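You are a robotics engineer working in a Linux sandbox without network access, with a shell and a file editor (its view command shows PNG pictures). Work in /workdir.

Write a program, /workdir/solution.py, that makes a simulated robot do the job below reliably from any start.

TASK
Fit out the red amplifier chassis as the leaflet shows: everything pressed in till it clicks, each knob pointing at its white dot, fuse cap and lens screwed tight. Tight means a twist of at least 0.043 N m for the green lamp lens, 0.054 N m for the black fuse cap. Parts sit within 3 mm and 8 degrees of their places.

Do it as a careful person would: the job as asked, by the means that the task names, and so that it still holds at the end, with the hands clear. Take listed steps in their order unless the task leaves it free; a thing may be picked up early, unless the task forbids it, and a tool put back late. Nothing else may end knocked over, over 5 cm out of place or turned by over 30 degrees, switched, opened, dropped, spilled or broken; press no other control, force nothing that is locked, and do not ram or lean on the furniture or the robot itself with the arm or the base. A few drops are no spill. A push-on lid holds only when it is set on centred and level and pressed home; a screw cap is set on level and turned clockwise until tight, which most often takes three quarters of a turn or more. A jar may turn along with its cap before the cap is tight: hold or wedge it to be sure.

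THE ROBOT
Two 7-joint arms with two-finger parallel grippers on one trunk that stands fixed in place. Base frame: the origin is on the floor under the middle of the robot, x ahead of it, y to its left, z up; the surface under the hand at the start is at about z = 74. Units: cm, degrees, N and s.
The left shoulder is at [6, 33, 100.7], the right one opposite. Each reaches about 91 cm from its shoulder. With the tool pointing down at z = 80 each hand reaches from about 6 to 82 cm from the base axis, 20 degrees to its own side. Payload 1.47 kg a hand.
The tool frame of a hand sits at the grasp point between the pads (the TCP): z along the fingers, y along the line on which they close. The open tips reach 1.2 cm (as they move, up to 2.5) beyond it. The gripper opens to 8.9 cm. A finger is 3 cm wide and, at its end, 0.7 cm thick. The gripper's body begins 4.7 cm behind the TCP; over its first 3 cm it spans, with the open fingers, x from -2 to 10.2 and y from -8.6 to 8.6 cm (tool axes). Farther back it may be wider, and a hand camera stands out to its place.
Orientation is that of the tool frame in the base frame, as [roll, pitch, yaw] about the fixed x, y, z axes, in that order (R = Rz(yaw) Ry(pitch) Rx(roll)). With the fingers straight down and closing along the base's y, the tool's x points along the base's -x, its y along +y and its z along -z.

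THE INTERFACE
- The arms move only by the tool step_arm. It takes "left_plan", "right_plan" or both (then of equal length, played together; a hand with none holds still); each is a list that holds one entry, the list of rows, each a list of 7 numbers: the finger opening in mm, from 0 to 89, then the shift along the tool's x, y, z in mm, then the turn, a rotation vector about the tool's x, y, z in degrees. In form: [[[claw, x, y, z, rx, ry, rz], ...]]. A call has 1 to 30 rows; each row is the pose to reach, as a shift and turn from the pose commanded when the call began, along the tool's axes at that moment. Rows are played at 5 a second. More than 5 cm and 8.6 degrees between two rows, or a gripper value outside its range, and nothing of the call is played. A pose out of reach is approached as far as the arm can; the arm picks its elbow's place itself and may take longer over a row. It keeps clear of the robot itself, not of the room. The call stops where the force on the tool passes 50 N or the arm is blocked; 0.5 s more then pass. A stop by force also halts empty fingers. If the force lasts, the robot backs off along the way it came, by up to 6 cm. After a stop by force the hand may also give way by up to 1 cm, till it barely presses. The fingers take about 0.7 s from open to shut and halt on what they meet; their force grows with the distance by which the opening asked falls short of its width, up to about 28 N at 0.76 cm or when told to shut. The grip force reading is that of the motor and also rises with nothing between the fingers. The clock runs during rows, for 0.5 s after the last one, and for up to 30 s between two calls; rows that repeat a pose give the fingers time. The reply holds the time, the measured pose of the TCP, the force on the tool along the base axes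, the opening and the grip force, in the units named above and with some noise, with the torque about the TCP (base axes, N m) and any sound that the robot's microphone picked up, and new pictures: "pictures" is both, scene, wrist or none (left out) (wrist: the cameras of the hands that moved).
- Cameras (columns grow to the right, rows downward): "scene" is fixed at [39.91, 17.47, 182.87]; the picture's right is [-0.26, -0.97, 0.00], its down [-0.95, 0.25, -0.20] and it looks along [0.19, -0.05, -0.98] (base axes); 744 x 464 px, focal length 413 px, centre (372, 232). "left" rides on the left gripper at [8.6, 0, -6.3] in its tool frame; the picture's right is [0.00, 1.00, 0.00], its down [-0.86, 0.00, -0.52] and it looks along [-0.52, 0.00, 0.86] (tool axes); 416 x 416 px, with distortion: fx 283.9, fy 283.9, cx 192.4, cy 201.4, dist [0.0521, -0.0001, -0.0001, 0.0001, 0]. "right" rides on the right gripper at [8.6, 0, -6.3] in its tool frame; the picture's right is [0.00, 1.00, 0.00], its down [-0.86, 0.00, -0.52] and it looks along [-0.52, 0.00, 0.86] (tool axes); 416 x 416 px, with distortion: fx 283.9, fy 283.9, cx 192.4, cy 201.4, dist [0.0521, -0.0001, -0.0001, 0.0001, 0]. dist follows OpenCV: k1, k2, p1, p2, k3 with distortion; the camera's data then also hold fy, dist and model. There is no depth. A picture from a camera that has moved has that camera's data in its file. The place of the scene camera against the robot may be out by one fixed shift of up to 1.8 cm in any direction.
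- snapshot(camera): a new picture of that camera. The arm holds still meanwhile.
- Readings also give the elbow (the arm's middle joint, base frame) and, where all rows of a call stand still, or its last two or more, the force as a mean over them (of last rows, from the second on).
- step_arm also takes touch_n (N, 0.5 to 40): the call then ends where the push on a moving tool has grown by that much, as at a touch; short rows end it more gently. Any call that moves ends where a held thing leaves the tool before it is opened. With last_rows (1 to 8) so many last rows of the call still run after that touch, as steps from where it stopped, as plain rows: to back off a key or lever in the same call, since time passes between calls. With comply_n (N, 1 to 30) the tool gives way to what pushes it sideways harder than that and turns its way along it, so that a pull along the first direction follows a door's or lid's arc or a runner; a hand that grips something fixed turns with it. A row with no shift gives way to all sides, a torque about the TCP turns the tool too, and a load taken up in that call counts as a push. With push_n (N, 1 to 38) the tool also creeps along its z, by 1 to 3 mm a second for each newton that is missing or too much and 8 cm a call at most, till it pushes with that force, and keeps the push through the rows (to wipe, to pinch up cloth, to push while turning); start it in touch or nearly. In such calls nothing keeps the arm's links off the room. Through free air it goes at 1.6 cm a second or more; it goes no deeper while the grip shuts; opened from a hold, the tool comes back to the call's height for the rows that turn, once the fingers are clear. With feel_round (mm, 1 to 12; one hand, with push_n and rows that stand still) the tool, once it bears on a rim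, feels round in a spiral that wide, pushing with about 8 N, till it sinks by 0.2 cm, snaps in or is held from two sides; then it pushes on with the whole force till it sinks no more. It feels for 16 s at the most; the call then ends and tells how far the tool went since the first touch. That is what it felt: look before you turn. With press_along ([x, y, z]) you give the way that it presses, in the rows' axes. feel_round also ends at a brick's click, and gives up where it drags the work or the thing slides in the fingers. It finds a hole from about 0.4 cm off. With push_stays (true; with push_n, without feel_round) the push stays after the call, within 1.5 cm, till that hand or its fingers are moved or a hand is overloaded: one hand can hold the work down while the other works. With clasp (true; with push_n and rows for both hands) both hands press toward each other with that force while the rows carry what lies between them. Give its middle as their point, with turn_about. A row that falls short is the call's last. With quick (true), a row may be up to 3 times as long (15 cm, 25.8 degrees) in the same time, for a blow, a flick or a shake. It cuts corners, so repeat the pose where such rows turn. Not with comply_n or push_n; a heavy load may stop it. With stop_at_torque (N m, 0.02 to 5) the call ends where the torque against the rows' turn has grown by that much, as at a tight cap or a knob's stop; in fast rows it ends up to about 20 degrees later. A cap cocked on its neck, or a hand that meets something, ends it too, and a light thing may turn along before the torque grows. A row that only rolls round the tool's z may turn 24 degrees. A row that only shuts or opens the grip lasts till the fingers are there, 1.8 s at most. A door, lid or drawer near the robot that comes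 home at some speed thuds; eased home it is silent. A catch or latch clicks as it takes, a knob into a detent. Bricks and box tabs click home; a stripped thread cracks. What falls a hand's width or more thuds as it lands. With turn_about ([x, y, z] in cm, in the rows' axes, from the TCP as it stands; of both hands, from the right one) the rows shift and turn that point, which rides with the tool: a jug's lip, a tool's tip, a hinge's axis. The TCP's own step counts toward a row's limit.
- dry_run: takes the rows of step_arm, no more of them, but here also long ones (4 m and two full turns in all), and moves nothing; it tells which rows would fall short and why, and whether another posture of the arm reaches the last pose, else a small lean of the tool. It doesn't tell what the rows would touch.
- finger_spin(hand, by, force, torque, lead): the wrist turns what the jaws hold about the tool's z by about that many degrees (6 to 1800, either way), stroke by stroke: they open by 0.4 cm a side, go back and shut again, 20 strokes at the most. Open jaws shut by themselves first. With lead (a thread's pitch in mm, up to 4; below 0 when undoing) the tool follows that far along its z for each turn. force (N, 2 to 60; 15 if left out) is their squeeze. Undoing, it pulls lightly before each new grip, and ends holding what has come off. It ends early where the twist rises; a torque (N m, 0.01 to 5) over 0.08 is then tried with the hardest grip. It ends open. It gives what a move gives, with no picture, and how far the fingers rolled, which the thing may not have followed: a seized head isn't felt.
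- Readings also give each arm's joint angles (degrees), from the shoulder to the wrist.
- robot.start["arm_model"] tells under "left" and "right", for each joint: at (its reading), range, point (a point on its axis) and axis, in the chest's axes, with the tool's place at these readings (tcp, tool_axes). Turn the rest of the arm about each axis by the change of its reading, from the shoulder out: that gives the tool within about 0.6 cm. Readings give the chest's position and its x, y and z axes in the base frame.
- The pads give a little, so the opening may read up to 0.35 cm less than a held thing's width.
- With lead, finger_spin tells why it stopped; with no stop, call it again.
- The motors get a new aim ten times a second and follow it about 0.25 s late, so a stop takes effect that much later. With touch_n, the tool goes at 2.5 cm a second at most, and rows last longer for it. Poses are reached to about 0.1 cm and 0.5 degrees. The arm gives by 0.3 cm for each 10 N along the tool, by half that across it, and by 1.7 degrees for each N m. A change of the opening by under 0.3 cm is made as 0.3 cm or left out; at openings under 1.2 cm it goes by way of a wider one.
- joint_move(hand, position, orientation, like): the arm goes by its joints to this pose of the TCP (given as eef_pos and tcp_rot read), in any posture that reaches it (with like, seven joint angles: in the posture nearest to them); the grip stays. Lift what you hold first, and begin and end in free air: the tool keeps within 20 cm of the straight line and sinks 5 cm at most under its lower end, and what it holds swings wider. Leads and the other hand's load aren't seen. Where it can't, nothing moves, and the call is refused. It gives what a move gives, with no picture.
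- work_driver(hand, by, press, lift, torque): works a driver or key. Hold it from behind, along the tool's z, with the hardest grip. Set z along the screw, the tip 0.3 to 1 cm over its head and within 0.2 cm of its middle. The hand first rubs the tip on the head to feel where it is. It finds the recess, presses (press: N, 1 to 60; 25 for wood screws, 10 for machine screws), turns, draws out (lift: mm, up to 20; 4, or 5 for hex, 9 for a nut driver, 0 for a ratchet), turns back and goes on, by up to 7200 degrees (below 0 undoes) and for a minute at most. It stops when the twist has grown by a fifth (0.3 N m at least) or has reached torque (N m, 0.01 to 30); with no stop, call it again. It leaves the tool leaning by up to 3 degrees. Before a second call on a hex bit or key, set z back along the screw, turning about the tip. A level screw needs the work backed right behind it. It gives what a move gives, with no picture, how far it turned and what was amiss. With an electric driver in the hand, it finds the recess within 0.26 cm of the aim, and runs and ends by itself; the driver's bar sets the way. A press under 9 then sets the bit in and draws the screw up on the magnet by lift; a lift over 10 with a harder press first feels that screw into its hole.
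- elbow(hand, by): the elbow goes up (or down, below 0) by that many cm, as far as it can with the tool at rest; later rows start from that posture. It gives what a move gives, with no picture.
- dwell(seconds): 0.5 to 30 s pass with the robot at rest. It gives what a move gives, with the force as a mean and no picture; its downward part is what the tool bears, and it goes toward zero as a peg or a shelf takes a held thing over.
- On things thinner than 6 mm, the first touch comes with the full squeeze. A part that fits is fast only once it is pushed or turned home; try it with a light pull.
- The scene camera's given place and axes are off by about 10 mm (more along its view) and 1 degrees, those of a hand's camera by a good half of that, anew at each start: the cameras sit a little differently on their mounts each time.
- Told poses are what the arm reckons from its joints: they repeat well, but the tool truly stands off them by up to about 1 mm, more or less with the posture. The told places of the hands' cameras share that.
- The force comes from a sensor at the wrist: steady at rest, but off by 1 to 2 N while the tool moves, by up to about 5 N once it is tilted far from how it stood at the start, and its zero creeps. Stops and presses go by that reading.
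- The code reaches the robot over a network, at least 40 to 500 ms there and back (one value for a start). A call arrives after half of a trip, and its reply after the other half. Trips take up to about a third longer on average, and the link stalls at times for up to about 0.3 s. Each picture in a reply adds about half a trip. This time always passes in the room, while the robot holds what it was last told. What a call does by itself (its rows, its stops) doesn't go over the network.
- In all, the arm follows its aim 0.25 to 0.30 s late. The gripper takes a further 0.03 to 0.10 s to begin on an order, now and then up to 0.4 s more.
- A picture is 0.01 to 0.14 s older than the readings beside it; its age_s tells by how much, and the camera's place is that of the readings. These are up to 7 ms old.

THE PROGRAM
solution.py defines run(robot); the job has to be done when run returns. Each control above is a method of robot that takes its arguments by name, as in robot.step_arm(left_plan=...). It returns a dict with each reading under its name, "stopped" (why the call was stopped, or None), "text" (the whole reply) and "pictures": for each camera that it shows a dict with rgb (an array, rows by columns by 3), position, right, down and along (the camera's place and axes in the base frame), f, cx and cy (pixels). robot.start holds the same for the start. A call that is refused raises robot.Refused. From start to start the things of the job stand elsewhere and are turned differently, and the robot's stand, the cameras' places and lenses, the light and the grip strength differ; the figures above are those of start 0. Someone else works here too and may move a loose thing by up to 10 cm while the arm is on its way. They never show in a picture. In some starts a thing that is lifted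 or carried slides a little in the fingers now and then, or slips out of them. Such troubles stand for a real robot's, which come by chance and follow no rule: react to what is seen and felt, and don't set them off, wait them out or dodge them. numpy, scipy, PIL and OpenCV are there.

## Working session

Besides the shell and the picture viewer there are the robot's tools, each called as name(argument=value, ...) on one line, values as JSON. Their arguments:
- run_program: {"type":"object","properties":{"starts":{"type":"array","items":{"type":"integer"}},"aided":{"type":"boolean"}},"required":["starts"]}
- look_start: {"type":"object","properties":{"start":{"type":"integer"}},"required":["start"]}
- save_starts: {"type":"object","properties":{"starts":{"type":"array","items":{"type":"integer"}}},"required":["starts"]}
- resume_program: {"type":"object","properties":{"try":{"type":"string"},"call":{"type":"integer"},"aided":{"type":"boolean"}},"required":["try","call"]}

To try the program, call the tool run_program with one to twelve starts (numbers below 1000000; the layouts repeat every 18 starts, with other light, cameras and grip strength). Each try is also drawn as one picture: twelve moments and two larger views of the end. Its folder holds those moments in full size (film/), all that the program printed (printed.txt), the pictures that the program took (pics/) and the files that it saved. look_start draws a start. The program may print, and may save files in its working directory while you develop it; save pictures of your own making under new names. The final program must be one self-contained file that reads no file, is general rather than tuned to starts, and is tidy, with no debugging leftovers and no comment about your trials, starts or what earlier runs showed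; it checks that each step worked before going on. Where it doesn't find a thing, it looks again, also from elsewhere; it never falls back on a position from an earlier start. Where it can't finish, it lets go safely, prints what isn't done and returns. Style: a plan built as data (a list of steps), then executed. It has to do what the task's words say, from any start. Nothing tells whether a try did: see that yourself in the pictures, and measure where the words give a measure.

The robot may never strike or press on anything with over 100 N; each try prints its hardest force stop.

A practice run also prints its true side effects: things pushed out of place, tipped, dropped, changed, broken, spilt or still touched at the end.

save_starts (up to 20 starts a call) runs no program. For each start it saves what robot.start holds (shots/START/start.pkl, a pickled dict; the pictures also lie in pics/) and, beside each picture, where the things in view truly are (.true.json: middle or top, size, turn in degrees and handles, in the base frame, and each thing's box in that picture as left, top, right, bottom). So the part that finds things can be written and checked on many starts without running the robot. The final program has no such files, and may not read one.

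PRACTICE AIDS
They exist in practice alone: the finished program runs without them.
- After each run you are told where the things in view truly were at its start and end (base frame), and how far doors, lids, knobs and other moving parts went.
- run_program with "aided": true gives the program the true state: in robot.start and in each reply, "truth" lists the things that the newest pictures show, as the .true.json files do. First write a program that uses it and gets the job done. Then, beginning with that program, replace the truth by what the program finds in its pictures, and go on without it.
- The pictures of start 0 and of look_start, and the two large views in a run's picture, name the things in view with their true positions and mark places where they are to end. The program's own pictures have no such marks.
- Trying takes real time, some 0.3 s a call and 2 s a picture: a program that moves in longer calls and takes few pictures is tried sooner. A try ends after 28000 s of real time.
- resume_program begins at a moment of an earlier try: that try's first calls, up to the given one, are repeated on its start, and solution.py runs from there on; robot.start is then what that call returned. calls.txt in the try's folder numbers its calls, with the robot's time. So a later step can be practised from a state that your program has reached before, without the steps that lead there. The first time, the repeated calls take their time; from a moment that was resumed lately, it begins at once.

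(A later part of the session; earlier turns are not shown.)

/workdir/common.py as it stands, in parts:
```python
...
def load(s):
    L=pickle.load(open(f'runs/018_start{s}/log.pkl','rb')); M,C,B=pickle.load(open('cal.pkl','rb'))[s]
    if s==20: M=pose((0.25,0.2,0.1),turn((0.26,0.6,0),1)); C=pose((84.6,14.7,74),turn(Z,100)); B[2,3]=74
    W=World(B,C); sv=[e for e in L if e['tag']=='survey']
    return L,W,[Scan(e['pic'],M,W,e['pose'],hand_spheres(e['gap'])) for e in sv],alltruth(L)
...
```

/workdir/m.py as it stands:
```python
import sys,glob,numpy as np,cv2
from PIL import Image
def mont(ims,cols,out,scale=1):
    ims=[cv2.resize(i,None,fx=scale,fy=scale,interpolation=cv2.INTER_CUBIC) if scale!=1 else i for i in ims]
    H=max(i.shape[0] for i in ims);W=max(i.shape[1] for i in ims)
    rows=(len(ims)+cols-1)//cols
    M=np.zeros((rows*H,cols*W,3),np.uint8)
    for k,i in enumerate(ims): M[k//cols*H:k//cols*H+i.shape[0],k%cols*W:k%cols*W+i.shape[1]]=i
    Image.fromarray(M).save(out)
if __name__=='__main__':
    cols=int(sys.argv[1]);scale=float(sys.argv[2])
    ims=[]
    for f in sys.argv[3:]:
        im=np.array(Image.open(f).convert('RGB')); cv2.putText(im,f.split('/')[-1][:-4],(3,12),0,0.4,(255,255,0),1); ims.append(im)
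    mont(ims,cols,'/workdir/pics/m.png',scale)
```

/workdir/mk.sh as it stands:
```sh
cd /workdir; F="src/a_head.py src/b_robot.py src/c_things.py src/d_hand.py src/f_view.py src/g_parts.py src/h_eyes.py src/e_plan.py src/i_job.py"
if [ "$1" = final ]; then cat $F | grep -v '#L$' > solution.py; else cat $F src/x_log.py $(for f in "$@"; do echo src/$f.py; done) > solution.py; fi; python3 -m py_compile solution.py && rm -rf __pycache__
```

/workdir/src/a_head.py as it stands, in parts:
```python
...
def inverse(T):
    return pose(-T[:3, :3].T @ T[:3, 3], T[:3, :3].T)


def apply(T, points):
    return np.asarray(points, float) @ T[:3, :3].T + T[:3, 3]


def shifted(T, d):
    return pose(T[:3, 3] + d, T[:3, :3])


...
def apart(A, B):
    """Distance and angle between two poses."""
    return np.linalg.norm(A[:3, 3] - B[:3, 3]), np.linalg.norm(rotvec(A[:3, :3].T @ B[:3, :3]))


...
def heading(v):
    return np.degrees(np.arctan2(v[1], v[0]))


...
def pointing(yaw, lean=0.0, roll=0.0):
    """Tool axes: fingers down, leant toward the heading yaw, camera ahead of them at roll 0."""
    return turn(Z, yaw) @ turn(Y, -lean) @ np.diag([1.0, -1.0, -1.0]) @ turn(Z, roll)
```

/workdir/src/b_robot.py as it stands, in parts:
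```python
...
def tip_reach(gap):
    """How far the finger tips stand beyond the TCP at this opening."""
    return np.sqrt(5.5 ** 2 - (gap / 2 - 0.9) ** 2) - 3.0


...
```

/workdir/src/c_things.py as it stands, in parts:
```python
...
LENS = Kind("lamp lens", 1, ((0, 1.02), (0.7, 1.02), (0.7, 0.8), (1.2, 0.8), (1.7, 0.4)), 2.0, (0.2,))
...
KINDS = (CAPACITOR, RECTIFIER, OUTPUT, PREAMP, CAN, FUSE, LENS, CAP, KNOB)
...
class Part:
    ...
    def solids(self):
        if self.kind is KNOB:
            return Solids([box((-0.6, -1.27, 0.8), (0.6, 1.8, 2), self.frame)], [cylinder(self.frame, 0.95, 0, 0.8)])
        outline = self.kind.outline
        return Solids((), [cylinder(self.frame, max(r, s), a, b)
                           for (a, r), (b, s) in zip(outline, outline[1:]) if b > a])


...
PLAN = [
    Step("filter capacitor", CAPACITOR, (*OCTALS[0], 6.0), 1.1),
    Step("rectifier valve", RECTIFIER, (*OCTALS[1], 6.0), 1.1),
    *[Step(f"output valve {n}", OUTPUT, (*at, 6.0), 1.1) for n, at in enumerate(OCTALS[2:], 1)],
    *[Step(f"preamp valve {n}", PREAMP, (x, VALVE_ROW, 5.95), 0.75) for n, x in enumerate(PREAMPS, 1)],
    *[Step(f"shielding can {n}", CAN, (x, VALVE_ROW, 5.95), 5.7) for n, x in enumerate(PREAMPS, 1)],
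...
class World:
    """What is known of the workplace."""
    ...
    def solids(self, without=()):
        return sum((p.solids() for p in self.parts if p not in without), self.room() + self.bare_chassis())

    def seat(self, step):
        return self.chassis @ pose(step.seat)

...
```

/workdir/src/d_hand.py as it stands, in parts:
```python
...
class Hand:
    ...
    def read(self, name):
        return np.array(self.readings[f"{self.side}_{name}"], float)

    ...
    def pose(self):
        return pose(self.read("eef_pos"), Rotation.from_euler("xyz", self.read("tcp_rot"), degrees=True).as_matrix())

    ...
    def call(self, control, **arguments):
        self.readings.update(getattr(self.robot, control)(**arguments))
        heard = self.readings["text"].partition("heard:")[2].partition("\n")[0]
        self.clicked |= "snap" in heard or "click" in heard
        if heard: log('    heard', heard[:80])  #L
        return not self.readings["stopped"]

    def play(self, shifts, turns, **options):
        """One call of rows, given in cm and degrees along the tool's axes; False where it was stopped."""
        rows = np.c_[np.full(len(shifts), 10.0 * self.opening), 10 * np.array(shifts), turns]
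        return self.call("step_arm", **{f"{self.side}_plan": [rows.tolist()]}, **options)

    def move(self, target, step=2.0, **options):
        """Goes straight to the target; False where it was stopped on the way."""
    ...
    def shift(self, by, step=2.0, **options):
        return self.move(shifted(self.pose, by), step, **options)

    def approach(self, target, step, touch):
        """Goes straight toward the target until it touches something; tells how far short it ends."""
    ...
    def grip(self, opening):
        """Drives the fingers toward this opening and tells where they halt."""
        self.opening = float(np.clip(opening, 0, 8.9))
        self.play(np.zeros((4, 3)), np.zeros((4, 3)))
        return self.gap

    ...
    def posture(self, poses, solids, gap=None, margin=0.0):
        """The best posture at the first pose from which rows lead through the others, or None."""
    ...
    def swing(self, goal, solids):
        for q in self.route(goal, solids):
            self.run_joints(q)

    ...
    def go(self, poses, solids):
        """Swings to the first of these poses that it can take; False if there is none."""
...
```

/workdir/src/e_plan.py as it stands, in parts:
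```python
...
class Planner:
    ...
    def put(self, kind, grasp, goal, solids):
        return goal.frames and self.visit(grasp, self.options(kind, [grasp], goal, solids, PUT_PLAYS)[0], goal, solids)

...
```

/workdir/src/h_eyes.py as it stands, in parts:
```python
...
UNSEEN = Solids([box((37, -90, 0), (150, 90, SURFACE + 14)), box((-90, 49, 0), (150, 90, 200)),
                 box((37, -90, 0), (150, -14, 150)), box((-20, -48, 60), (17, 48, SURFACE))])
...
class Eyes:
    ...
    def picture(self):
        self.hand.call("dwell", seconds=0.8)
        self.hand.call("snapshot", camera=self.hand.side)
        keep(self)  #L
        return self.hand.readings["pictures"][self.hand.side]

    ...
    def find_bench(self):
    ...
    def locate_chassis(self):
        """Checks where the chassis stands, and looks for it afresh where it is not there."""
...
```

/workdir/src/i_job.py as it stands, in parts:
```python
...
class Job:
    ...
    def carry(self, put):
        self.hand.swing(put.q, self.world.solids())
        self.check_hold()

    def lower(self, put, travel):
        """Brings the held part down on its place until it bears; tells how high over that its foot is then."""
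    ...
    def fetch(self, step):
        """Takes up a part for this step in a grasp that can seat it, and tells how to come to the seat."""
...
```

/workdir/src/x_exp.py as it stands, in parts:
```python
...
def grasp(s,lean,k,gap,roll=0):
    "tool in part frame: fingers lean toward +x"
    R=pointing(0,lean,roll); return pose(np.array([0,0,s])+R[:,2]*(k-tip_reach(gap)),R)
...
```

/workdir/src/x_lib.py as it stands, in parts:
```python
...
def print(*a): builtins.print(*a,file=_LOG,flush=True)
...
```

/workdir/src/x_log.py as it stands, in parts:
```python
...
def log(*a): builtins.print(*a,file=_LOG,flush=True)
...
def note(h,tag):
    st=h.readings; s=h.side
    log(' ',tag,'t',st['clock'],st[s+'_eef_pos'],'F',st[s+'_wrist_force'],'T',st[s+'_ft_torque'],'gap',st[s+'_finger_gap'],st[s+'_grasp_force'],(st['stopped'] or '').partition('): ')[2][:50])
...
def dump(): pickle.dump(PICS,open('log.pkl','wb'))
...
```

```bash
cd /workdir; cut -c1-170 runs/021_start18/log.txt | awk '/== preamp valve 1/{p=1} p' | grep -v 'down short\|chassis' | tail -32; echo; cut -c1-170 runs/021_start24/log.txt | awk '/== shielding can 1/{p=1} p' | grep -v 'confirm\|down short\|chassis'| sed 's/the force on the tool changed.*/TOUCH/; s/it sank and bears.*/SANK/' | head -105
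```

```text
  RESULT #65 err [-0.04 -0.04  0.11] tilt 90 yaw 137 real 306s
  confirm 1.19 [ 0. -0.] 0.9 #67 err [-0.04 -0.04  0.11]
== preamp valve 2 | preamp valve [ 44.96 -10.04  75.11] stands False 45 -> seat [76.79 27.42 80.06] x [ 0.7  -0.06  0.71] gap 3.56 0
  grip t 517.4 [44.36, -9.37, 77.17] F [-0.2, 0.2, -0.2] T [-0.01, 0.0, -0.02] gap 1.95 26.0 
  held #69 err [-0.02 -0.12  0.1 ] tilt 1
  touch [-0.02 -0.08  0.79] t 532.8 [74.71, 27.5, 84.6] F [-0.3, -0.2, -0.3] T [-0.03, -0.08, -0.08] gap 1.95 25.7 the force on the tool changed by as much as was as
    heard  snap
  feel [ 0.45 -0.18 -0.05] t 541.9 [74.57, 27.56, 83.34] F [-3.1, -0.9, 2.0] T [-0.03, -0.05, -0.14] gap 1.95 26.4 it sank and bears again, or is held from two sides
  RESULT #70 err [-0.01  0.02  0.11] tilt 0 yaw -77 real 350s
  confirm 1.16 [-0.06 -0.02] 0.9 #73 err [-0.01 -0.04  0.11]
== preamp valve 3 | preamp valve [63.59 14.66 75.11] stands False Et8 -> bench [ 46.87 -12.15  75.11] x [-0.74 -0.67  0.  ] gap 7.2 0
  confirm 0.0 [-0.6 -0.6] 13.2 #74 err [-0.61 -0.64  0.11]
TROUBLE preamp valve 3 the preamp valve is not where it was
  then t 568.1 [62.44, 14.67, 81.66] F [-0.4, -0.2, -0.4] T [0.07, -0.04, -0.01] gap 7.2 0.0 
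   found 12 weakest [('preamp valve', 0.95, '#89 err [0.03 0.02 0.11]'), ('fuse cap', 0.95, '#89 err ')]
   can ends -0.46
   can ends 0.69
   can ends -0.52
  confirm 1.15 [ 0.   -0.02] 0.9 #97 err [0.03 0.   0.11]
== preamp valve 3 | preamp valve [63.63 14.7  75.11] stands False Et8 -> bench [ 46.87 -12.15  75.11] x [-0.74 -0.67  0.  ] gap 7.2 0
  confirm 0.0 [-0.6 -0.6] 13.2 #98 err [-0.57 -0.6   0.11]
TROUBLE preamp valve 3 the preamp valve is not where it was
  then t 675.5 [62.48, 14.67, 81.78] F [-0.2, -0.2, -0.8] T [0.07, -0.01, 0.0] gap 7.2 0.1 
   found 12 weakest [('preamp valve', 0.97, '#113 err [0.03 0.   0.11]'), ('fuse cap', 0.95, '#113 err ')]
   can ends -0.49
   can ends -0.59
   can ends -0.45
  confirm 1.11 [-0.02 -0.02] 0.9 #121 err [ 0.01 -0.02  0.11]
== preamp valve 3 | preamp valve [63.61 14.68 75.11] stands False Et8 -> bench [ 46.87 -12.15  75.11] x [-0.74 -0.67  0.  ] gap 7.2 0
  confirm 0.0 [-0.6 -0.6] 13.2 #122 err [-0.59 -0.62  0.11]
TROUBLE preamp valve 3 the preamp valve is not where it was
  then t 785.4 [62.51, 14.66, 81.72] F [-0.5, 0.0, -1.4] T [0.03, -0.07, -0.01] gap 7.2 0.1 

== shielding can 1 | shielding can [59.11 42.49 75.45] stands False 52 -> seat [77.66 30.44 80.05] x [ 0.62 -0.02  0.79] gap 3.5 0
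  grip t 690.1 [58.92, 41.55, 77.23] F [-0.2, -0.1, 0.1] T [0.07, -0.03, -0.04] gap 2.68 25.2 
  held #85 err [0.02 0.   0.04] tilt 0
  touch [ 0.02 -0.04  0.1 ] t 713.3 [75.89, 30.46, 84.19] F [0.1, 0.2, 1.2] T [0.01, -0.04, -0.06] gap 2.68 25.4 TOUCH
  feel [ 0.18 -0.09  0.07] t 730.5 [75.99, 30.37, 84.13] F [-1.2, 3.2, 8.4] T [0.11, -0.14, 0.0] gap 2.68 25.0 
  RESULT #86 err [-0.04  0.04 -0.05] tilt 0 yaw -97 real 495s
== shielding can 2 | shielding can [63.77 38.8  75.45] stands False 45t8 -> seat [77.98 24.24 80.05] x [-0.7   0.09 -0.71] gap 3.5 0
  grip t 765.9 [62.78, 38.74, 77.22] F [0.0, -0.2, 0.4] T [0.06, 0.01, -0.01] gap 2.65 24.8 
  held #91 err [0.02 0.   0.11] tilt 0
  touch [-0.06 -0.01  0.17] t 791.6 [76.15, 24.47, 84.29] F [-0.5, 0.3, 1.0] T [0.02, -0.07, -0.06] gap 2.65 24.5 TOUCH
  feel [ 0.1  -0.11  0.07] t 808.8 [76.25, 24.35, 84.17] F [-1.6, 2.0, 9.8] T [0.05, -0.15, 0.0] gap 2.59 23.4 
  RESULT #92 err [-0.02  0.04 -0.05] tilt 0 yaw -114 real 562s
TROUBLE shielding can 3 the shielding can is not where it was
  then t 834.2 [50.53, 40.11, 87.45] F [-0.1, 0.1, 0.3] T [0.01, -0.01, -0.03] gap 3.73 0.0 
   found 9 weakest [('lamp lens', 1.0, '#109 err '), ('shielding can', 0.98, '#109 err [0.33 0.13 0.05]')]
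   can ends -0.37
== shielding can 3 | shielding can [52.67 39.89 75.45] stands False 52 -> seat [78.3  18.05 80.05] x [ 0.6  -0.12  0.79] gap 4.2 0
  grip t 936.3 [52.96, 39.08, 77.16] F [0.2, 0.2, 0.2] T [0.01, 0.02, 0.02] gap 2.68 25.6 
  held #116 err [-0.05 -0.04  0.03] tilt 0
  touch [ 0.01 -0.01  0.1 ] t 961.3 [76.61, 18.4, 84.1] F [-0.1, 0.6, 1.0] T [-0.02, -0.02, -0.09] gap 2.68 25.4 TOUCH
    heard  snap
  feel [ 0.5  -0.14 -1.08] t 969.9 [76.44, 18.41, 82.55] F [-1.3, 1.0, 2.7] T [0.0, 0.02, -0.05] gap 2.68 25.8 SANK
  RESULT #117 err [-0.    0.05  0.05] tilt 0 yaw -17 real 670s
== fuse | fuse [62.46 -8.02 75.7 ] stands True 15 -> seat [72.59 -5.37 80.1 ] x [ 0.84 -0.48  0.26] gap 2.14 0
  grip t 998.2 [62.33, -7.86, 78.88] F [0.0, 0.4, 0.2] T [-0.06, -0.02, -0.01] gap 0.65 26.8 
  held #122 err [-0.02 -0.02  0.06] tilt 1
  touch [ 0.   -0.01 -0.22] t 1013.5 [72.4, -5.24, 84.66] F [0.0, 0.3, 0.9] T [-0.05, 0.0, -0.01] gap 0.65 26.8 TOUCH
  feel [-0.07  0.02 -0.2 ] t 1019.2 [72.2, -5.2, 84.67] F [1.1, -0.4, 0.1] T [-0.04, -0.05, -0.01] gap 0.59 27.7 SANK
  RESULT #123 err [-0.11  0.03  0.3 ] tilt 0 yaw 9 real 705s
== lamp lens | lamp lens [ 54.34 -13.55  74.95] stands True 15 -> seat [72.26  1.12 80.1 ] x [0.96 0.07 0.26] gap 3.54 70
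  grip t 1051.3 [54.16, -13.38, 77.13] F [-0.2, 0.4, 0.1] T [-0.06, -0.05, 0.0] gap 2.0 25.1 
  held #128 err 
  touch [-0.06 -0.06  0.43] t 1064.7 [71.97, 1.05, 83.56] F [-1.2, -1.0, -0.3] T [-0.06, -0.03, 0.0] gap 1.96 24.1 TOUCH
  feel [-0.04 -0.07  0.34] t 1081.9 [71.92, 1.08, 83.46] F [2.5, -2.4, 6.7] T [-0.09, -0.1, -0.05] gap 1.96 24.2 
  held #129 err 
  turn 70 0.29 t 1091.2 [72.17, 1.48, 83.41] F [3.2, -2.3, 7.4] T [-0.18, -0.14, 0.0] gap 1.96 24.5 
  turn 40 -0.43 t 1103.3 [71.68, 1.59, 82.7] F [1.2, -0.4, 1.5] T [-0.02, -0.09, -0.03] gap 2.09 27.7 the torque grew by the amount asked; the commanded
  held #130 err 
  more 41 t 1107.8 [71.7, 1.6, 82.7] F [0.2, 0.5, 0.0] T [-0.04, -0.04, 0.01] gap 2.09 28.2 
  more 43 t 1110.7 [71.72, 1.62, 82.7] F [0.2, 0.4, 0.0] T [0.0, -0.03, 0.0] gap 2.09 28.3 
  more 45 t 1113.5 [71.72, 1.62, 82.68] F [1.3, 1.9, -0.1] T [0.01, -0.06, 0.03] gap 2.09 28.3 
  more 48 t 1116.4 [71.74, 1.64, 82.68] F [2.8, 2.5, -0.3] T [-0.07, 0.05, 0.03] gap 2.09 28.0 
  RESULT #131 err  real 811s
== fuse cap | fuse cap [54.32 -9.03 75.3 ] stands True 22 -> seat [72.59 -5.37 81.2 ] x [0.93 0.   0.37] gap 3.56 70
  grip t 1147.6 [54.08, -8.85, 77.65] F [-0.4, 0.2, 0.1] T [-0.02, -0.07, 0.01] gap 2.09 28.4 
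  held #136 err 
  touch [ 0.02 -0.02  0.38] t 1162.2 [72.32, -5.39, 85.13] F [0.3, 0.3, 0.5] T [-0.08, -0.1, -0.04] gap 2.09 28.2 TOUCH
  feel [ 0.04 -0.03  0.38] t 1167.7 [72.31, -5.38, 85.13] F [0.0, 0.4, 0.5] T [-0.07, -0.08, -0.02] gap 2.09 27.7 SANK
  held #137 err 
  turn 70 0.36 t 1176.0 [72.53, -5.09, 85.11] F [-0.4, 0.3, -0.2] T [-0.06, -0.04, 0.01] gap 2.09 28.1 
  turn 70 0.36 t 1189.0 [72.54, -5.1, 85.11] F [-0.7, 0.5, -0.2] T [-0.07, -0.09, 0.03] gap 2.03 27.0 
  turn 70 0.39 t 1202.9 [72.54, -5.12, 85.14] F [-1.9, -2.2, 0.2] T [-0.09, -0.06, 0.01] gap 2.09 28.4 
  turn 70 0.40 t 1216.4 [72.56, -5.18, 85.15] F [-1.1, 0.0, -0.3] T [-0.05, -0.08, 0.02] gap 2.09 27.9 
  turn 70 0.40 t 1229.6 [72.55, -5.13, 85.15] F [-1.2, 0.0, -0.4] T [-0.07, -0.13, 0.04] gap 2.03 26.4 
  turn 70 0.46 t 1244.0 [72.56, -5.12, 85.21] F [0.3, 3.0, -0.2] T [0.13, -0.15, 0.04] gap 2.09 26.9 
  turn 70 0.46 t 1257.2 [72.55, -5.16, 85.21] F [0.6, 3.0, -0.4] T [0.0, -0.11, 0.04] gap 2.03 25.7 
  turn 70 0.51 t 1270.4 [72.54, -5.16, 85.26] F [-0.3, 1.6, -0.2] T [-0.05, -0.1, 0.03] gap 2.09 26.9 
  turn 70 0.48 t 1283.6 [72.53, -5.12, 85.23] F [-1.0, 0.0, -0.1] T [-0.04, -0.11, 0.01] gap 2.09 27.2 
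  turn 70 0.54 t 1296.7 [72.56, -5.16, 85.29] F [-0.4, 0.9, -0.2] T [-0.05, -0.06, 0.0] gap 2.09 28.0 
  turn 70 0.63 t 1310.5 [72.59, -5.17, 85.38] F [-0.3, -0.1, -0.3] T [-0.16, 0.0, 0.03] gap 2.03 27.3 
  turn 70 0.64 t 1323.6 [72.58, -5.16, 85.39] F [-1.0, 0.0, -0.3] T [-0.04, -0.1, 0.03] gap 2.09 28.0 
  turn 70 0.65 t 1337.9 [72.63, -5.21, 85.4] F [-2.1, 4.3, -0.1] T [0.14, -0.11, 0.02] gap 2.09 28.2 
  turn 70 0.67 t 1351.8 [72.63, -5.23, 85.42] F [-3.6, 2.6, 0.8] T [0.1, -0.01, 0.01] gap 2.03 26.6 
  turn 70 0.67 t 1364.8 [72.68, -5.29, 85.42] F [-1.7, -3.1, -0.1] T [-0.03, -0.07, 0.02] gap 2.09 26.7 
  turn 20 0.75 t 1375.0 [72.6, -5.35, 85.5] F [-0.6, -0.3, 0.0] T [-0.06, -0.06, -0.07] gap 2.09 25.8 the torque grew by the amount asked; the commanded
  held #138 err 
  more 22 t 1379.5 [72.59, -5.35, 85.49] F [-0.8, -0.1, -0.4] T [0.01, -0.07, 0.04] gap 2.09 25.4 
  more 24 t 1382.3 [72.58, -5.35, 85.48] F [-1.0, 0.0, -0.1] T [0.01, -0.1, 0.05] gap 2.09 25.9 
  more 26 t 1385.2 [72.59, -5.33, 85.48] F [-0.6, -0.3, -0.3] T [0.05, -0.11, 0.07] gap 2.09 25.8 
  more 28 t 1388.1 [72.58, -5.33, 85.47] F [-1.1, 0.2, -0.4] T [0.02, -0.15, 0.07] gap 2.09 26.7 
  RESULT #139 err  real 1087s
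== knob 1 | knob [55.48 -3.03 75.1 ] stands True 0 -> seat [70.75 30.58 80.2 ] x [1.   0.05 0.  ] gap 2.7 0
  grip t 1420.2 [55.33, -2.57, 77.81] F [-0.1, 0.1, 0.2] T [-0.01, -0.06, 0.01] gap 1.21 23.2 
  held #144 err [16.92  9.7   9.71] tilt 0
  touch [-0.   -0.02  0.09] t 1434.9 [70.26, 30.54, 84.0] F [0.1, 0.1, 0.5] T [-0.01, -0.01, 0.01] gap 1.21 23.3 TOUCH
    heard  snap
  feel [-0.01 -0.   -0.06] t 1441.5 [70.09, 30.58, 83.83] F [1.0, 0.4, -0.3] T [-0.06, 0.03, 0.02] gap 1.21 23.2 SANK
  RESULT #145 err [16.93  9.8   6.2 ] tilt 0 yaw 10 real 1128s
== knob 2 | knob [55.37  1.53 75.1 ] stands True 0 -> seat [71.03 24.99 80.2 ] x [1.   0.05 0.  ] gap 2.7 0
  grip t 1476.3 [55.03, 1.35, 77.81] F [-0.1, 0.3, -0.1] T [-0.04, -0.02, 0.01] gap 1.21 24.3 
  held #150 err [-0.03 -0.07  0.09] tilt 1
  touch [-0.01 -0.01  0.08] t 1490.2 [70.65, 24.95, 83.99] F [0.1, 0.2, 0.3] T [-0.03, -0.01, 0.01] gap 1.21 24.2 TOUCH
    heard  snap
  feel [-0.01 -0.04 -0.05] t 1497.3 [70.51, 24.92, 83.84] F [1.7, -0.2, -0.4] T [-0.03, 0.06, -0.01] gap 1.21 24.2 SANK
  RESULT #151 err [0.01 0.   0.1 ] tilt 0 yaw 0 real 1172s
== knob 3 | knob [52.48 15.75 75.1 ] stands True 0 -> seat [71.32 19.4  80.2 ] x [1.   0.05 0.  ] gap 2.7 0
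  grip t 1537.5 [52.51, 15.32, 77.78] F [-0.1, 0.1, 0.2] T [-0.01, -0.05, 0.01] gap 1.21 24.7 
  held #156 err [0.16 0.02 0.15] tilt 1
  touch [ 0.09 -0.03  0.58] t 1551.4 [70.96, 19.34, 84.46] F [0.6, 0.1, -0.5] T [-0.06, -0.02, 0.01] gap 1.21 24.9 TOUCH
    heard  snap
  feel [ 0.1  -0.01 -0.04] t 1559.6 [71.03, 19.38, 83.84] F [-3.3, 1.0, 2.9] T [-0.07, -0.15, 0.01] gap 1.21 24.6 SANK
  RESULT #157 err [-0.    0.01  0.1 ] tilt 0 yaw -1 real 1225s
== knob 4 | knob [53.97  9.07 75.1 ] stands True 0 -> seat [71.61 13.8  80.2 ] x [1.   0.05 0.  ] gap 2.7 0
  grip t 1593.8 [53.58, 9.04, 77.81] F [-0.1, 0.4, -0.2] T [-0.05, -0.04, 0.0] gap 1.21 24.6 
  held #162 err [ 0.03 -0.06  0.09] tilt 1
  touch [-0.03 -0.03  0.45] t 1607.0 [71.19, 13.75, 84.36] F [-0.2, -0.3, -0.3] T [0.03, -0.03, 0.01] gap 1.21 24.3 TOUCH
    heard  snap
  feel [-0.03 -0.08 -0.05] t 1613.9 [71.06, 13.79, 83.84] F [0.5, -0.5, -0.6] T [-0.07, 0.06, 0.0] gap 1.21 25.1 SANK
  RESULT #163 err [-0.01  0.02  0.1 ] tilt 0 yaw -1 real 1266s
== knob 5 | knob [53.78 20.75 75.1 ] stands True 0 -> seat [71.89  8.21 80.2 ] x [1.   0.05 0.  ] gap 2.7 0
  grip t 1647.8 [53.41, 20.6, 77.79] F [-0.2, 0.1, 0.0] T [-0.01, -0.04, 0.0] gap 1.21 25.3 
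  held #168 err [-0.04 -0.05  0.08] tilt 0
  touch [-0.01 -0.06  0.06] t 1662.2 [71.49, 8.14, 83.95] F [0.1, 0.1, 0.2] T [-0.01, 0.01, 0.01] gap 1.21 24.5 TOUCH
    heard  snap
  feel [-0.02 -0.04 -0.06] t 1669.3 [71.35, 8.16, 83.81] F [1.8, -0.7, -0.4] T [-0.03, 0.09, 0.07] gap 1.21 24.8 SANK
```

```bash
cd /workdir; cat lg.py; ls runs/021_start24; cat runs/021_start24/printed.txt | head; awk '$0~/ 10(6[0-9]|[7-9][0-9])\./ || / 110[0-9]\./' runs/021_start24/calls.txt | cut -c1-150 | head -30; python3 lg.py runs/021_start24 3 1 '[128,129,130,131,136,139]'
```

```text
import sys,pickle
from m import *
L=pickle.load(open(sys.argv[1]+'/log.pkl','rb')); cols=int(sys.argv[2]); sc=float(sys.argv[3])
idx=eval(sys.argv[4]) if len(sys.argv)>4 else range(len(L))
ims=[]
for i in idx:
    im=cv2.imdecode(L[i]['png'],1); cv2.putText(im,f"{i} t{L[i]['t']}",(3,12),0,0.4,(255,255,0),1); ims.append(im)
mont(ims,cols,'/workdir/pics/m.png',sc); print(len(L))
calls.txt
film
film.png
log.pkl
log.txt
pics
printed.txt
solution.py
668 1060.3 s step_arm
669 1063.3 s step_arm
670 1064.7 s step_arm
671 1081.9 s step_arm
672 1083.6 s dwell
673 1083.7 s snapshot
674 1091.2 s step_arm
675 1093.3 s step_arm
676 1096.3 s step_arm
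677 1098.2 s step_arm
678 1103.3 s step_arm
679 1104.7 s dwell
680 1104.8 s snapshot
681 1106.2 s step_arm
682 1107.8 s dwell
683 1109.1 s step_arm
170
```

View /workdir/pics/m.png

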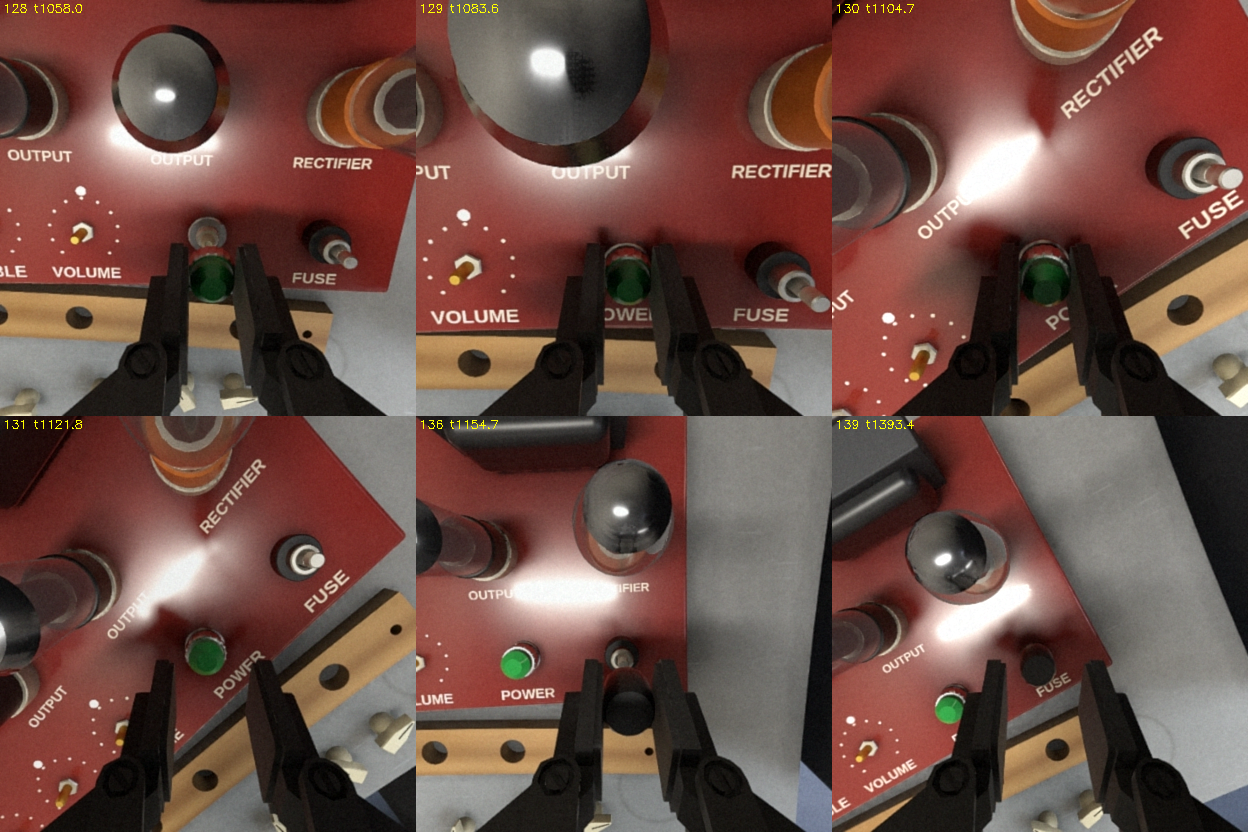

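```bash
cd /workdir; cat > mkres.py <<'E'
"""python3 mkres.py RUN PIC -> src/r.py with resume(robot)"""
import sys,pickle,base64,re,glob,numpy as np
run=glob.glob('runs/'+sys.argv[1])[0]; e=pickle.load(open(run+'/log.pkl','rb'))[int(sys.argv[2])]
s=pickle.load(open(f"shots/{int(run.split('start')[1])%18}/start.pkl",'rb'))
L=lambda a:np.asarray(a).tolist()
d=dict(arm=s['arm_model'],chest=s['chest position'],mount=L(e['mount']),bench=L(e['world'][0]),chassis=L(e['world'][1]),parts=[(k,L(f),bool(t)) for k,f,t in e['world'][2]],load=L(e['load']))
open('src/r.py','w').write(f'''
D={d!r}
def resume(robot):
    robot.start.setdefault('arm_model',D['arm']); robot.start.setdefault('chest position',D['chest'])
    job=Job(robot); job.eyes.mount=np.array(D['mount']); w=job.world=job.eyes.world=World(np.array(D['bench']),np.array(D['chassis']))
    w.parts=[Part(KINDS[k],np.array(f),t) for k,f,t in D['parts']]; job.planner=Planner(job.hand,w); job.hand.load=np.array(D['load']).reshape(-1,4)
    if len(job.hand.load): job.hand.opening=max(job.hand.gap-1,0)
    return job
''')
print('t',e['t'],[l.strip() for l in open(run+'/calls.txt') if abs(float(l.split()[1])-e['t'])<0.05])
E
python3 mkres.py 021_start24 128
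cat > src/e1.py <<'E'
def tq(h,n=8,sec=0.5):
    T=[];F=[]
    for _ in range(n): h.call('dwell',seconds=sec); T.append(h.read('ft_torque')); F.append(h.read('wrist_force'))
    return np.array(T),np.array(F)
def run(robot):
    job=resume(robot); h=job.hand; step=PLAN[11]; seat=job.world.seat(step)
    foot=np.r_[seat[:2,3],seat[2,3]+0.43]; hold=apply(inverse(h.pose),foot); ht=lambda:apply(h.pose,hold)[2]-seat[2,3]
    for sec in (0.5,3): T,F=tq(h,10,sec); log('noise',sec,T.mean(0).round(3),T.std(0).round(3),F.mean(0),F.std(0))
    zero=T.mean(0); home=h.pose
    for stroke in range(12):
        start=h.pose; up=start[2,:3]; pivot=apply(inverse(start),np.r_[seat[:2,3],start[2,3]]); out=[]
        for k in range(5):
            ok=h.play(np.zeros((4,3)),np.outer((-4,-9,-14,-14),up),turn_about=pivot.tolist())
            T,F=tq(h,4); t=T.mean(0)-zero; out.append(f"{t[2]:.3f}({F.mean(0)[2]:.1f})")
            if t[2]>0.06: break
        log('stroke',stroke,*out,f'h {ht():.2f} gap {h.gap} F {F.mean(0)} T {t}')
        if t[2]>0.06: break
        h.grip(3.0); a=ht(); h.move(home); b=ht(); h.grip(1); log(f'    open {a:.2f} back {b:.2f} shut {ht():.2f} gap {h.gap}')
    h.grip(3); T,F=tq(h,8); log('open',T.mean(0)-zero); h.shift(4*Z); job.eyes.picture(); log([x for x in TRUTH[0] if 'lens' in x['name']]); dump()
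E
sh mk.sh r e1
```

```text
t 1058.0 ['666 1058.0 s dwell']
```

resume_program(try="021_start24", call=670, aided=true)

```text
start 24: the program ran to its end; ended at 1561 s after 368 calls; force stops 0; side effects: none; picture: runs/022_start24/film.png
truly, at the start (base frame, cm): red amplifier chassis middle [78.1, 12.4, 79.5], turned -87.0 degrees; white cartridge fuse middle [62.5, -8.0, 75.6], turned -90.0 degrees; small preamp valve middle [69.9, 39.7, 75.0], turned 66.0 degrees; silver shielding can middle [63.8, 38.8, 75.3], turned 19.0 degrees; small preamp valve middle [53.1, 34.7, 75.0], turned -24.0 degrees; silver shielding can middle [59.1, 42.5, 75.3], turned -15.0 degrees; small preamp valve middle [62.5, 23.1, 77.7], turned -90.0 degrees; silver shielding can middle [55.1, 40.5, 75.3], turned -156.0 degrees; black-based output valve middle [62.5, 17.0, 78.8], turned -90.0 degrees; black-based output valve middle [62.5, 10.4, 78.8], turned -90.0 degrees; tan-based rectifier valve middle [62.5, 3.8, 79.7], turned -90.0 degrees; blue filter capacitor middle [60.1, -14.1, 75.7], turned 85.0 degrees; cream pointer knob middle [54.1, 20.8, 75.0], turned -77.0 degrees; cream pointer knob middle [52.5, 16.0, 75.0], turned 2.0 degrees; cream pointer knob middle [55.6, 1.7, 75.0], turned -59.0 degrees; cream pointer knob middle [54.3, 9.0, 75.0], turned -92.0 degrees
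truly, at the end (base frame, cm): red amplifier chassis middle [78.1, 12.4, 79.5], turned -87.0 degrees; white cartridge fuse middle [72.7, -5.4, 81.4], turned -78.0 degrees; silver shielding can middle [78.0, 24.2, 83.2], turned 159.0 degrees; silver shielding can middle [77.7, 30.4, 83.2], turned 176.0 degrees; silver shielding can middle [78.3, 18.0, 83.1], turned -104.0 degrees; black-based output valve middle [78.7, 10.4, 84.3], turned -91.0 degrees; black-based output valve middle [79.1, 2.9, 84.3], turned -91.0 degrees; tan-based rectifier valve middle [79.6, -5.1, 85.2], turned -74.0 degrees; blue filter capacitor middle [84.1, 29.0, 83.9], turned 170.0 degrees; cream pointer knob middle [54.1, 20.8, 75.0], turned -77.0 degrees; cream pointer knob middle [52.5, 16.0, 75.0], turned 2.0 degrees; cream pointer knob middle [55.6, 1.7, 75.0], turned -59.0 degrees; cream pointer knob middle [55.6, -3.3, 75.0], turned -163.0 degrees; green lamp lens middle [72.3, 1.1, 81.0], turned 82.0 degrees; black fuse cap middle [54.3, -8.9, 75.2], turned -46.0 degrees
```

```bash
cd /workdir; cut -c1-260 runs/022_start24/log.txt
```

```text
noise 0.5 [ 0.08 -0.01 -0.01] [0.04 0.02 0.01] [-3.56 -1.11  0.56] [0.14 0.1  0.13]
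noise 3 [-0.09  0.01 -0.01] [0.03 0.02 0.01] [-3.22 -0.7   0.45] [0.24 0.1  0.09]
stroke 0 -0.004(-0.1) -0.004(-0.2) 0.019(-0.2) 0.011(-0.1) 0.019(-0.6) h 0.42 gap 1.96 F [-0.05 -0.1  -0.55] T [ 0.03 -0.07  0.02]
    open 0.43 back 0.44 shut 0.44 gap 2.09
stroke 1 -0.009(-0.1) 0.011(-0.1) 0.011(-0.2) 0.016(-0.5) 0.043(-0.5) h 0.47 gap 2.09 F [ 3.48  1.98 -0.45] T [ 0.06 -0.19  0.04]
    open 0.47 back 0.44 shut 0.41 gap 1.96
stroke 2 0.001(-0.1) 0.016(-0.3) 0.029(-0.2) 0.031(-0.1) 0.044(-0.1) h 0.42 gap 1.96 F [ 1.18  3.35 -0.15] T [ 0.13 -0.13  0.04]
    open 0.34 back 0.52 shut 0.64 gap 1.8
stroke 3 0.011(2.5) 0.009(3.6) 0.016(3.4) 0.013(2.5) 0.024(3.2) h 0.62 gap 1.76 F [ 1.2  -0.95  3.2 ] T [ 0.03 -0.08  0.02]
    open 0.47 back 0.45 shut 0.53 gap 1.93
stroke 4 0.009(2.2) 0.013(3.3) 0.019(3.2) 0.006(3.0) 0.004(3.2) h 0.63 gap 1.73 F [-4.3   3.3   3.25] T [ 0.22 -0.05  0.  ]
    open 0.63 back 0.24 shut 0.23 gap 2.03
stroke 5 0.016(-0.1) 0.026(-0.1) 0.026(-0.4) 0.041(-0.2) 0.034(-0.4) h 0.21 gap 2.03 F [ 3.98  2.25 -0.42] T [ 0.12 -0.13  0.03]
    open 0.21 back 0.44 shut 0.55 gap 1.8
stroke 6 0.013(1.5) 0.001(1.5) 0.009(1.1) 0.016(0.9) 0.016(0.9) h 0.55 gap 1.76 F [1.1  3.5  0.93] T [ 0.1  -0.06  0.02]
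    open 0.45 back 0.39 shut 0.40 gap 1.93
stroke 7 -0.024(0.1) -0.021(-0.0) -0.014(-0.2) 0.016(-0.3) 0.024(-0.1) h 0.43 gap 1.93 F [ 2.78 -1.25 -0.08] T [ 0.02 -0.18  0.02]
    open 0.44 back 0.41 shut 0.53 gap 1.8
stroke 8 -0.007(2.0) 0.006(2.2) 0.016(1.5) 0.028(1.6) 0.026(1.9) h 0.54 gap 1.8 F [1.4  3.3  1.88] T [ 0.1  -0.1   0.03]
    open 0.42 back 0.45 shut 0.59 gap 1.73
stroke 9 -0.019(2.3) -0.011(2.7) 0.006(2.5) 0.006(1.9) 0.029(1.9) h 0.57 gap 1.73 F [ 2.38 -1.23  1.9 ] T [ 0.02 -0.12  0.03]
    open 0.48 back 0.42 shut 0.53 gap 1.8
stroke 10 -0.004(2.2) 0.016(2.4) 0.009(1.4) 0.019(1.3) 0.021(1.7) h 0.50 gap 1.76 F [3.08 0.15 1.7 ] T [ 0.03 -0.19  0.02]
    open 0.41 back 0.48 shut 0.49 gap 1.76
stroke 11 -0.014(2.3) -0.007(2.5) -0.007(2.4) 0.006(2.5) 0.004(2.5) h 0.51 gap 1.76 F [0.17 0.62 2.55] T [ 0.02 -0.04  0.  ]
    open 0.42 back 0.39 shut 0.49 gap 1.76
open [ 0.08 -0.03 -0.  ]
[]
```

```bash
cd /workdir; cat > src/e1.py <<'E'
def wrench(h,n=4):
    W=[]
    for _ in range(n): h.call('dwell',seconds=0.5); W.append([h.read('wrist_force'),h.read('ft_torque')])
    return np.mean(W,0)@h.pose[:3,:3]
def twist(h,axis,zero,n=4):
    F,T=(wrench(h,n)-zero)@h.pose[:3,:3].T
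    return T[2]+np.cross((h.pose[:3,3]-axis)/100,F)[2],F
def drive(job,step,home,name):
    h=job.hand; axis=job.world.seat(step)[:3,3]; zero=None; total=0; peak=0
    def turnby(a,rows,**o):
        s=h.pose; an=np.linspace(0,-a,rows+1)[1:]
        ok=h.play(np.outer(an*0.015/36,s[2,:3]),np.outer(an,s[2,:3]),turn_about=apply(inverse(s),np.r_[axis[:2],s[2,3]]).tolist(),**o); return ok,apart(s,h.pose)[1]
    turnby(70,20); total=70; fine=False; extra=0
    for stroke in range(24):
        h.grip(3.0); h.move(home); h.move(home); zero=wrench(h,8); h.grip(1); out=[f'gap {h.gap}']; done=0
        while done<66:
            ok,a=turnby(5,2) if fine else turnby(70-done,int((70-done)/3)+1,stop_at_torque=0.07)
            done+=a; t,F=twist(h,axis,zero); out.append(f"{total+done:.0f}{'' if ok else '!'}:{t:.3f}"+('' if fine else f"({np.hypot(*F[:2]):.0f},{F[2]:.1f})"))
            fine|=t>0.05; extra+=fine
        total+=done; log(name,*out,f'gap {h.gap}')
        if extra>24: break
    h.grip(3); h.shift(5*Z); job.part=None; h.load=np.zeros((0,4)); job.eyes.picture(); log([(x['centre'],x['yaw']) for x in TRUTH[0] if name in x['name']])
def run(robot):
    job=resume(robot); h=job.hand; step=PLAN[11]; w=job.world
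    home=shifted(h.pose,-0.6*Z); drive(job,step,home,'lens'); w.parts.append(Part(LENS,w.seat(step),True))
    step=PLAN[12]; put=job.fetch(step); job.carry(put); job.lower(put,step.travel); drive(job,step,put.frame@job.grasp.tool,'cap'); dump()
E
sh mk.sh r e1
```

```text
(no output)
```

resume_program(try="021_start24", call=670, aided=true)

```text
start 24: the program ran to its end; ended at 2049 s after 725 calls; force stops 0; side effects: none; picture: runs/023_start24/film.png
truly, at the start (base frame, cm): red amplifier chassis middle [78.1, 12.4, 79.5], turned -87.0 degrees; white cartridge fuse middle [62.5, -8.0, 75.6], turned -90.0 degrees; small preamp valve middle [69.9, 39.7, 75.0], turned 66.0 degrees; silver shielding can middle [63.8, 38.8, 75.3], turned 19.0 degrees; small preamp valve middle [53.1, 34.7, 75.0], turned -24.0 degrees; silver shielding can middle [59.1, 42.5, 75.3], turned -15.0 degrees; small preamp valve middle [62.5, 23.1, 77.7], turned -90.0 degrees; silver shielding can middle [55.1, 40.5, 75.3], turned -156.0 degrees; black-based output valve middle [62.5, 17.0, 78.8], turned -90.0 degrees; black-based output valve middle [62.5, 10.4, 78.8], turned -90.0 degrees; tan-based rectifier valve middle [62.5, 3.8, 79.7], turned -90.0 degrees; blue filter capacitor middle [60.1, -14.1, 75.7], turned 85.0 degrees; cream pointer knob middle [54.1, 20.8, 75.0], turned -77.0 degrees; cream pointer knob middle [52.5, 16.0, 75.0], turned 2.0 degrees; cream pointer knob middle [55.6, 1.7, 75.0], turned -59.0 degrees; cream pointer knob middle [54.3, 9.0, 75.0], turned -92.0 degrees
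truly, at the end (base frame, cm): red amplifier chassis middle [78.1, 12.4, 79.5], turned -87.0 degrees; silver shielding can middle [78.0, 24.2, 83.2], turned 159.0 degrees; silver shielding can middle [77.7, 30.4, 83.2], turned 176.0 degrees; silver shielding can middle [78.3, 18.0, 83.1], turned -104.0 degrees; black-based output valve middle [78.7, 10.4, 84.3], turned -91.0 degrees; black-based output valve middle [79.1, 2.9, 84.3], turned -91.0 degrees; tan-based rectifier valve middle [79.5, -5.1, 85.2], turned -74.0 degrees; blue filter capacitor middle [84.1, 29.1, 83.8], turned 170.0 degrees; cream pointer knob middle [54.1, 20.8, 75.0], turned -77.0 degrees; cream pointer knob middle [55.6, 1.7, 75.0], turned -59.0 degrees; cream pointer knob middle [55.6, -3.3, 75.0], turned -163.0 degrees; green lamp lens middle [72.3, 1.1, 81.0], turned -150.0 degrees; black fuse cap middle [72.6, -5.4, 82.5], turned -63.0 degrees
```

```bash
cd /workdir; cut -c1-330 runs/023_start24/log.txt | grep -v confirm
```

```text
lens gap 2.09 140:0.038(3,-0.0) gap 2.09
lens gap 1.96 210:0.036(3,0.2) gap 1.96
lens gap 2.09 280:0.034(2,-0.1) gap 2.09
lens gap 2.03 350:0.035(3,-0.1) gap 1.96
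lens gap 2.09 420:0.038(3,-0.3) gap 2.09
lens gap 2.0 490:0.031(3,-0.1) gap 2.0
lens gap 2.09 560:0.035(5,0.1) gap 2.09
lens gap 2.03 630:0.033(3,-0.3) gap 2.03
lens gap 2.03 700:0.044(3,0.1) gap 2.03
lens gap 2.09 770:0.033(3,0.0) gap 2.09
lens gap 2.0 840:0.033(4,-0.0) gap 1.96
lens gap 2.09 909:0.033(3,-0.1) gap 2.09
lens gap 1.96 979:0.028(3,-0.0) gap 1.96
lens gap 2.09 1049:0.044(3,2.1) gap 2.09
lens gap 2.0 1073!:-0.052(0,0.1) 1081!:-0.065(0,0.3) 1083!:-0.057(0,-0.0) 1086!:-0.040(0,0.2) 1088!:-0.029(1,0.2) 1091!:0.045(0,0.2) 1093!:0.104(0,0.2) 1098:0.316 1103:0.324 1108:0.261 1113:0.170 1118:0.167 gap 2.09
lens gap 1.96 1122:0.308 1127:0.212 1132:0.175 1137:0.167 1142:0.100 1147:0.093 1153:0.031 1157:-0.038 1162:0.224 1166:0.322 1171:0.297 1177:0.264 1181:0.219 1186:0.155 gap 2.09
lens gap 1.96 1191:0.268 1196:0.226 1201:0.228 1206:0.113 1211:0.130 1216:0.067 1221:0.007 1225:0.004 1230:0.237 1235:0.333 1240:0.277 1245:0.267 1250:0.205 1255:0.103 gap 2.09
[([72.3, 1.1, 81.0], -150.0)]
== fuse cap | fuse cap [54.32 -9.03 75.3 ] stands True 22 -> seat [72.59 -5.37 81.2 ] x [0.93 0.   0.37] gap 3.56 70
  down short 0.08 t 1753.6 [54.01, -8.81, 77.7] F [-0.1, 0.4, 0.0] T [-0.06, -0.03, -0.02] gap 3.56 0.0 
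  grip t 1755.2 [54.02, -8.79, 77.7] F [-0.1, 0.2, -0.1] T [-0.03, -0.03, -0.01] gap 2.09 28.1 
  held #4 err [0.13 0.01 0.04] tilt 1
  touch [ 0.07 -0.04  0.37] t 1770.4 [72.25, -5.41, 85.17] F [0.7, 0.1, 0.6] T [-0.03, -0.05, -0.03] gap 2.09 27.9 the force on the tool changed by as much as was as
cap gap 2.03 137!:0.031(1,0.0) gap 2.03
cap gap 2.09 207:0.018(0,-0.0) gap 2.09
cap gap 2.09 277:0.061(1,-0.3) gap 2.09
cap gap 2.03 282:0.010 287:-0.008 292:-0.006 297:0.010 302:0.003 307:0.042 312:0.013 317:0.024 322:0.022 327:0.028 332:0.028 337:0.041 342:0.022 348:0.054 gap 2.03
cap gap 2.09 353:-0.022 358:-0.010 363:-0.023 368:-0.011 372:-0.006 378:-0.011 383:-0.003 388:0.013 392:0.013 397:0.015 403:0.009 408:0.028 413:0.009 417:0.040 gap 2.09
[([84.1, 29.1, 83.8], 170.0), ([72.6, -5.4, 82.5], -63.0), ([72.4, -5.4, 87.0], -6.0), ([54.3, -8.9, 75.2], -46.0)]
```

```bash
cd /workdir; cat > src/e2.py <<'E'
def run(robot):
    job=Job(robot); h=job.hand; h.grip(8.9); job.spare.go([pose((22,-30,108),pointing(20))],UNSEEN); w=job.world=job.eyes.find_bench()
    def look():
        job.eyes.locate_chassis(); log('chassis',w.chassis[:3,3],heading(w.chassis[:3,0]))
    def pull(at,z,width,yaw,moves):
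        c=apply(w.chassis,(*at,z)); T=pose(c+tip_reach(width)*Z,pointing(heading(w.chassis[:3,0])+yaw)); h.grip(width+1.5)
        q=h.posture([shifted(T,k*Z) for k in (8,4,0)],w.solids()); log('q',q)
        if q is None: return
        h.swing(q,w.solids()); log('short',h.approach(T,0.5,5)); h.grip(0); note(h,'grip')
        for d in moves:
            ok=h.shift(np.array(d,float),0.15); note(h,f'pull {d}')
            if not ok: break
        h.grip(width+1.5); note(h,'open'); h.shift(8*Z); look()
    pull((-16.5,6.9),6.0,3.5,0,[(-0.5,0,0)]*5)
    pull((-2.3,7.3),6.5,4.8,0,[(-0.5,0,0)]*4+[(0,1,0)]*7)
    dump()
E
sh mk.sh e2
```

```text
(no output)
```

run_program(starts=[25], aided=true)

```text
start 25: the program ran to its end; ended at 133 s after 74 calls; force stops 0; side effects: none; picture: runs/024_start25/film.png
truly, at the start (base frame, cm): red amplifier chassis middle [80.1, 15.7, 79.5], turned 84.0 degrees; white cartridge fuse middle [57.5, -3.0, 75.6], turned -90.0 degrees; small preamp valve middle [55.2, 42.1, 75.0], turned 128.0 degrees; silver shielding can middle [54.4, 47.9, 75.3], turned 95.0 degrees; small preamp valve middle [49.7, 48.7, 75.0], turned -142.0 degrees; silver shielding can middle [59.0, 49.2, 75.3], turned 141.0 degrees; small preamp valve middle [60.9, 38.2, 75.0], turned -88.0 degrees; silver shielding can middle [48.9, 32.9, 75.3], turned 53.0 degrees; black-based output valve middle [52.6, -1.1, 75.5], turned -176.0 degrees; black-based output valve middle [49.1, 40.6, 75.6], turned 160.0 degrees; tan-based rectifier valve middle [57.5, 8.8, 79.7], turned -90.0 degrees; blue filter capacitor middle [60.5, -8.4, 75.7], turned -38.0 degrees; cream pointer knob middle [51.1, 26.6, 75.0], turned -83.0 degrees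; cream pointer knob middle [49.7, 20.6, 75.0], turned -106.0 degrees; cream pointer knob middle [49.9, 15.4, 75.0], turned -86.0 degrees; cream pointer knob middle [51.5, 11.4, 75.0], turned -71.0 degrees
truly, at the end (base frame, cm): red amplifier chassis middle [77.4, 17.2, 79.5], turned 80.0 degrees; small preamp valve middle [55.2, 42.1, 75.0], turned 128.0 degrees; silver shielding can middle [54.4, 47.9, 75.3], turned 95.0 degrees; small preamp valve middle [49.7, 48.7, 75.0], turned -142.0 degrees; silver shielding can middle [59.0, 49.2, 75.3], turned 141.0 degrees; small preamp valve middle [60.9, 38.2, 75.0], turned -88.0 degrees; silver shielding can middle [48.9, 32.9, 75.3], turned 53.0 degrees; black-based output valve middle [52.6, -1.1, 75.5], turned -176.0 degrees; black-based output valve middle [49.1, 40.6, 75.6], turned 160.0 degrees; tan-based rectifier valve middle [57.5, 8.8, 79.7], turned -90.0 degrees; blue filter capacitor middle [60.5, -8.4, 75.7], turned -38.0 degrees; cream pointer knob middle [49.9, 15.4, 75.0], turned -86.0 degrees; cream pointer knob middle [51.5, 11.4, 75.0], turned -71.0 degrees; cream pointer knob middle [48.3, 2.1, 75.0], turned -98.0 degrees; green lamp lens middle [47.7, -12.1, 74.8], turned 138.0 degrees; black fuse cap middle [63.1, -0.7, 75.2], turned 44.0 degrees
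```

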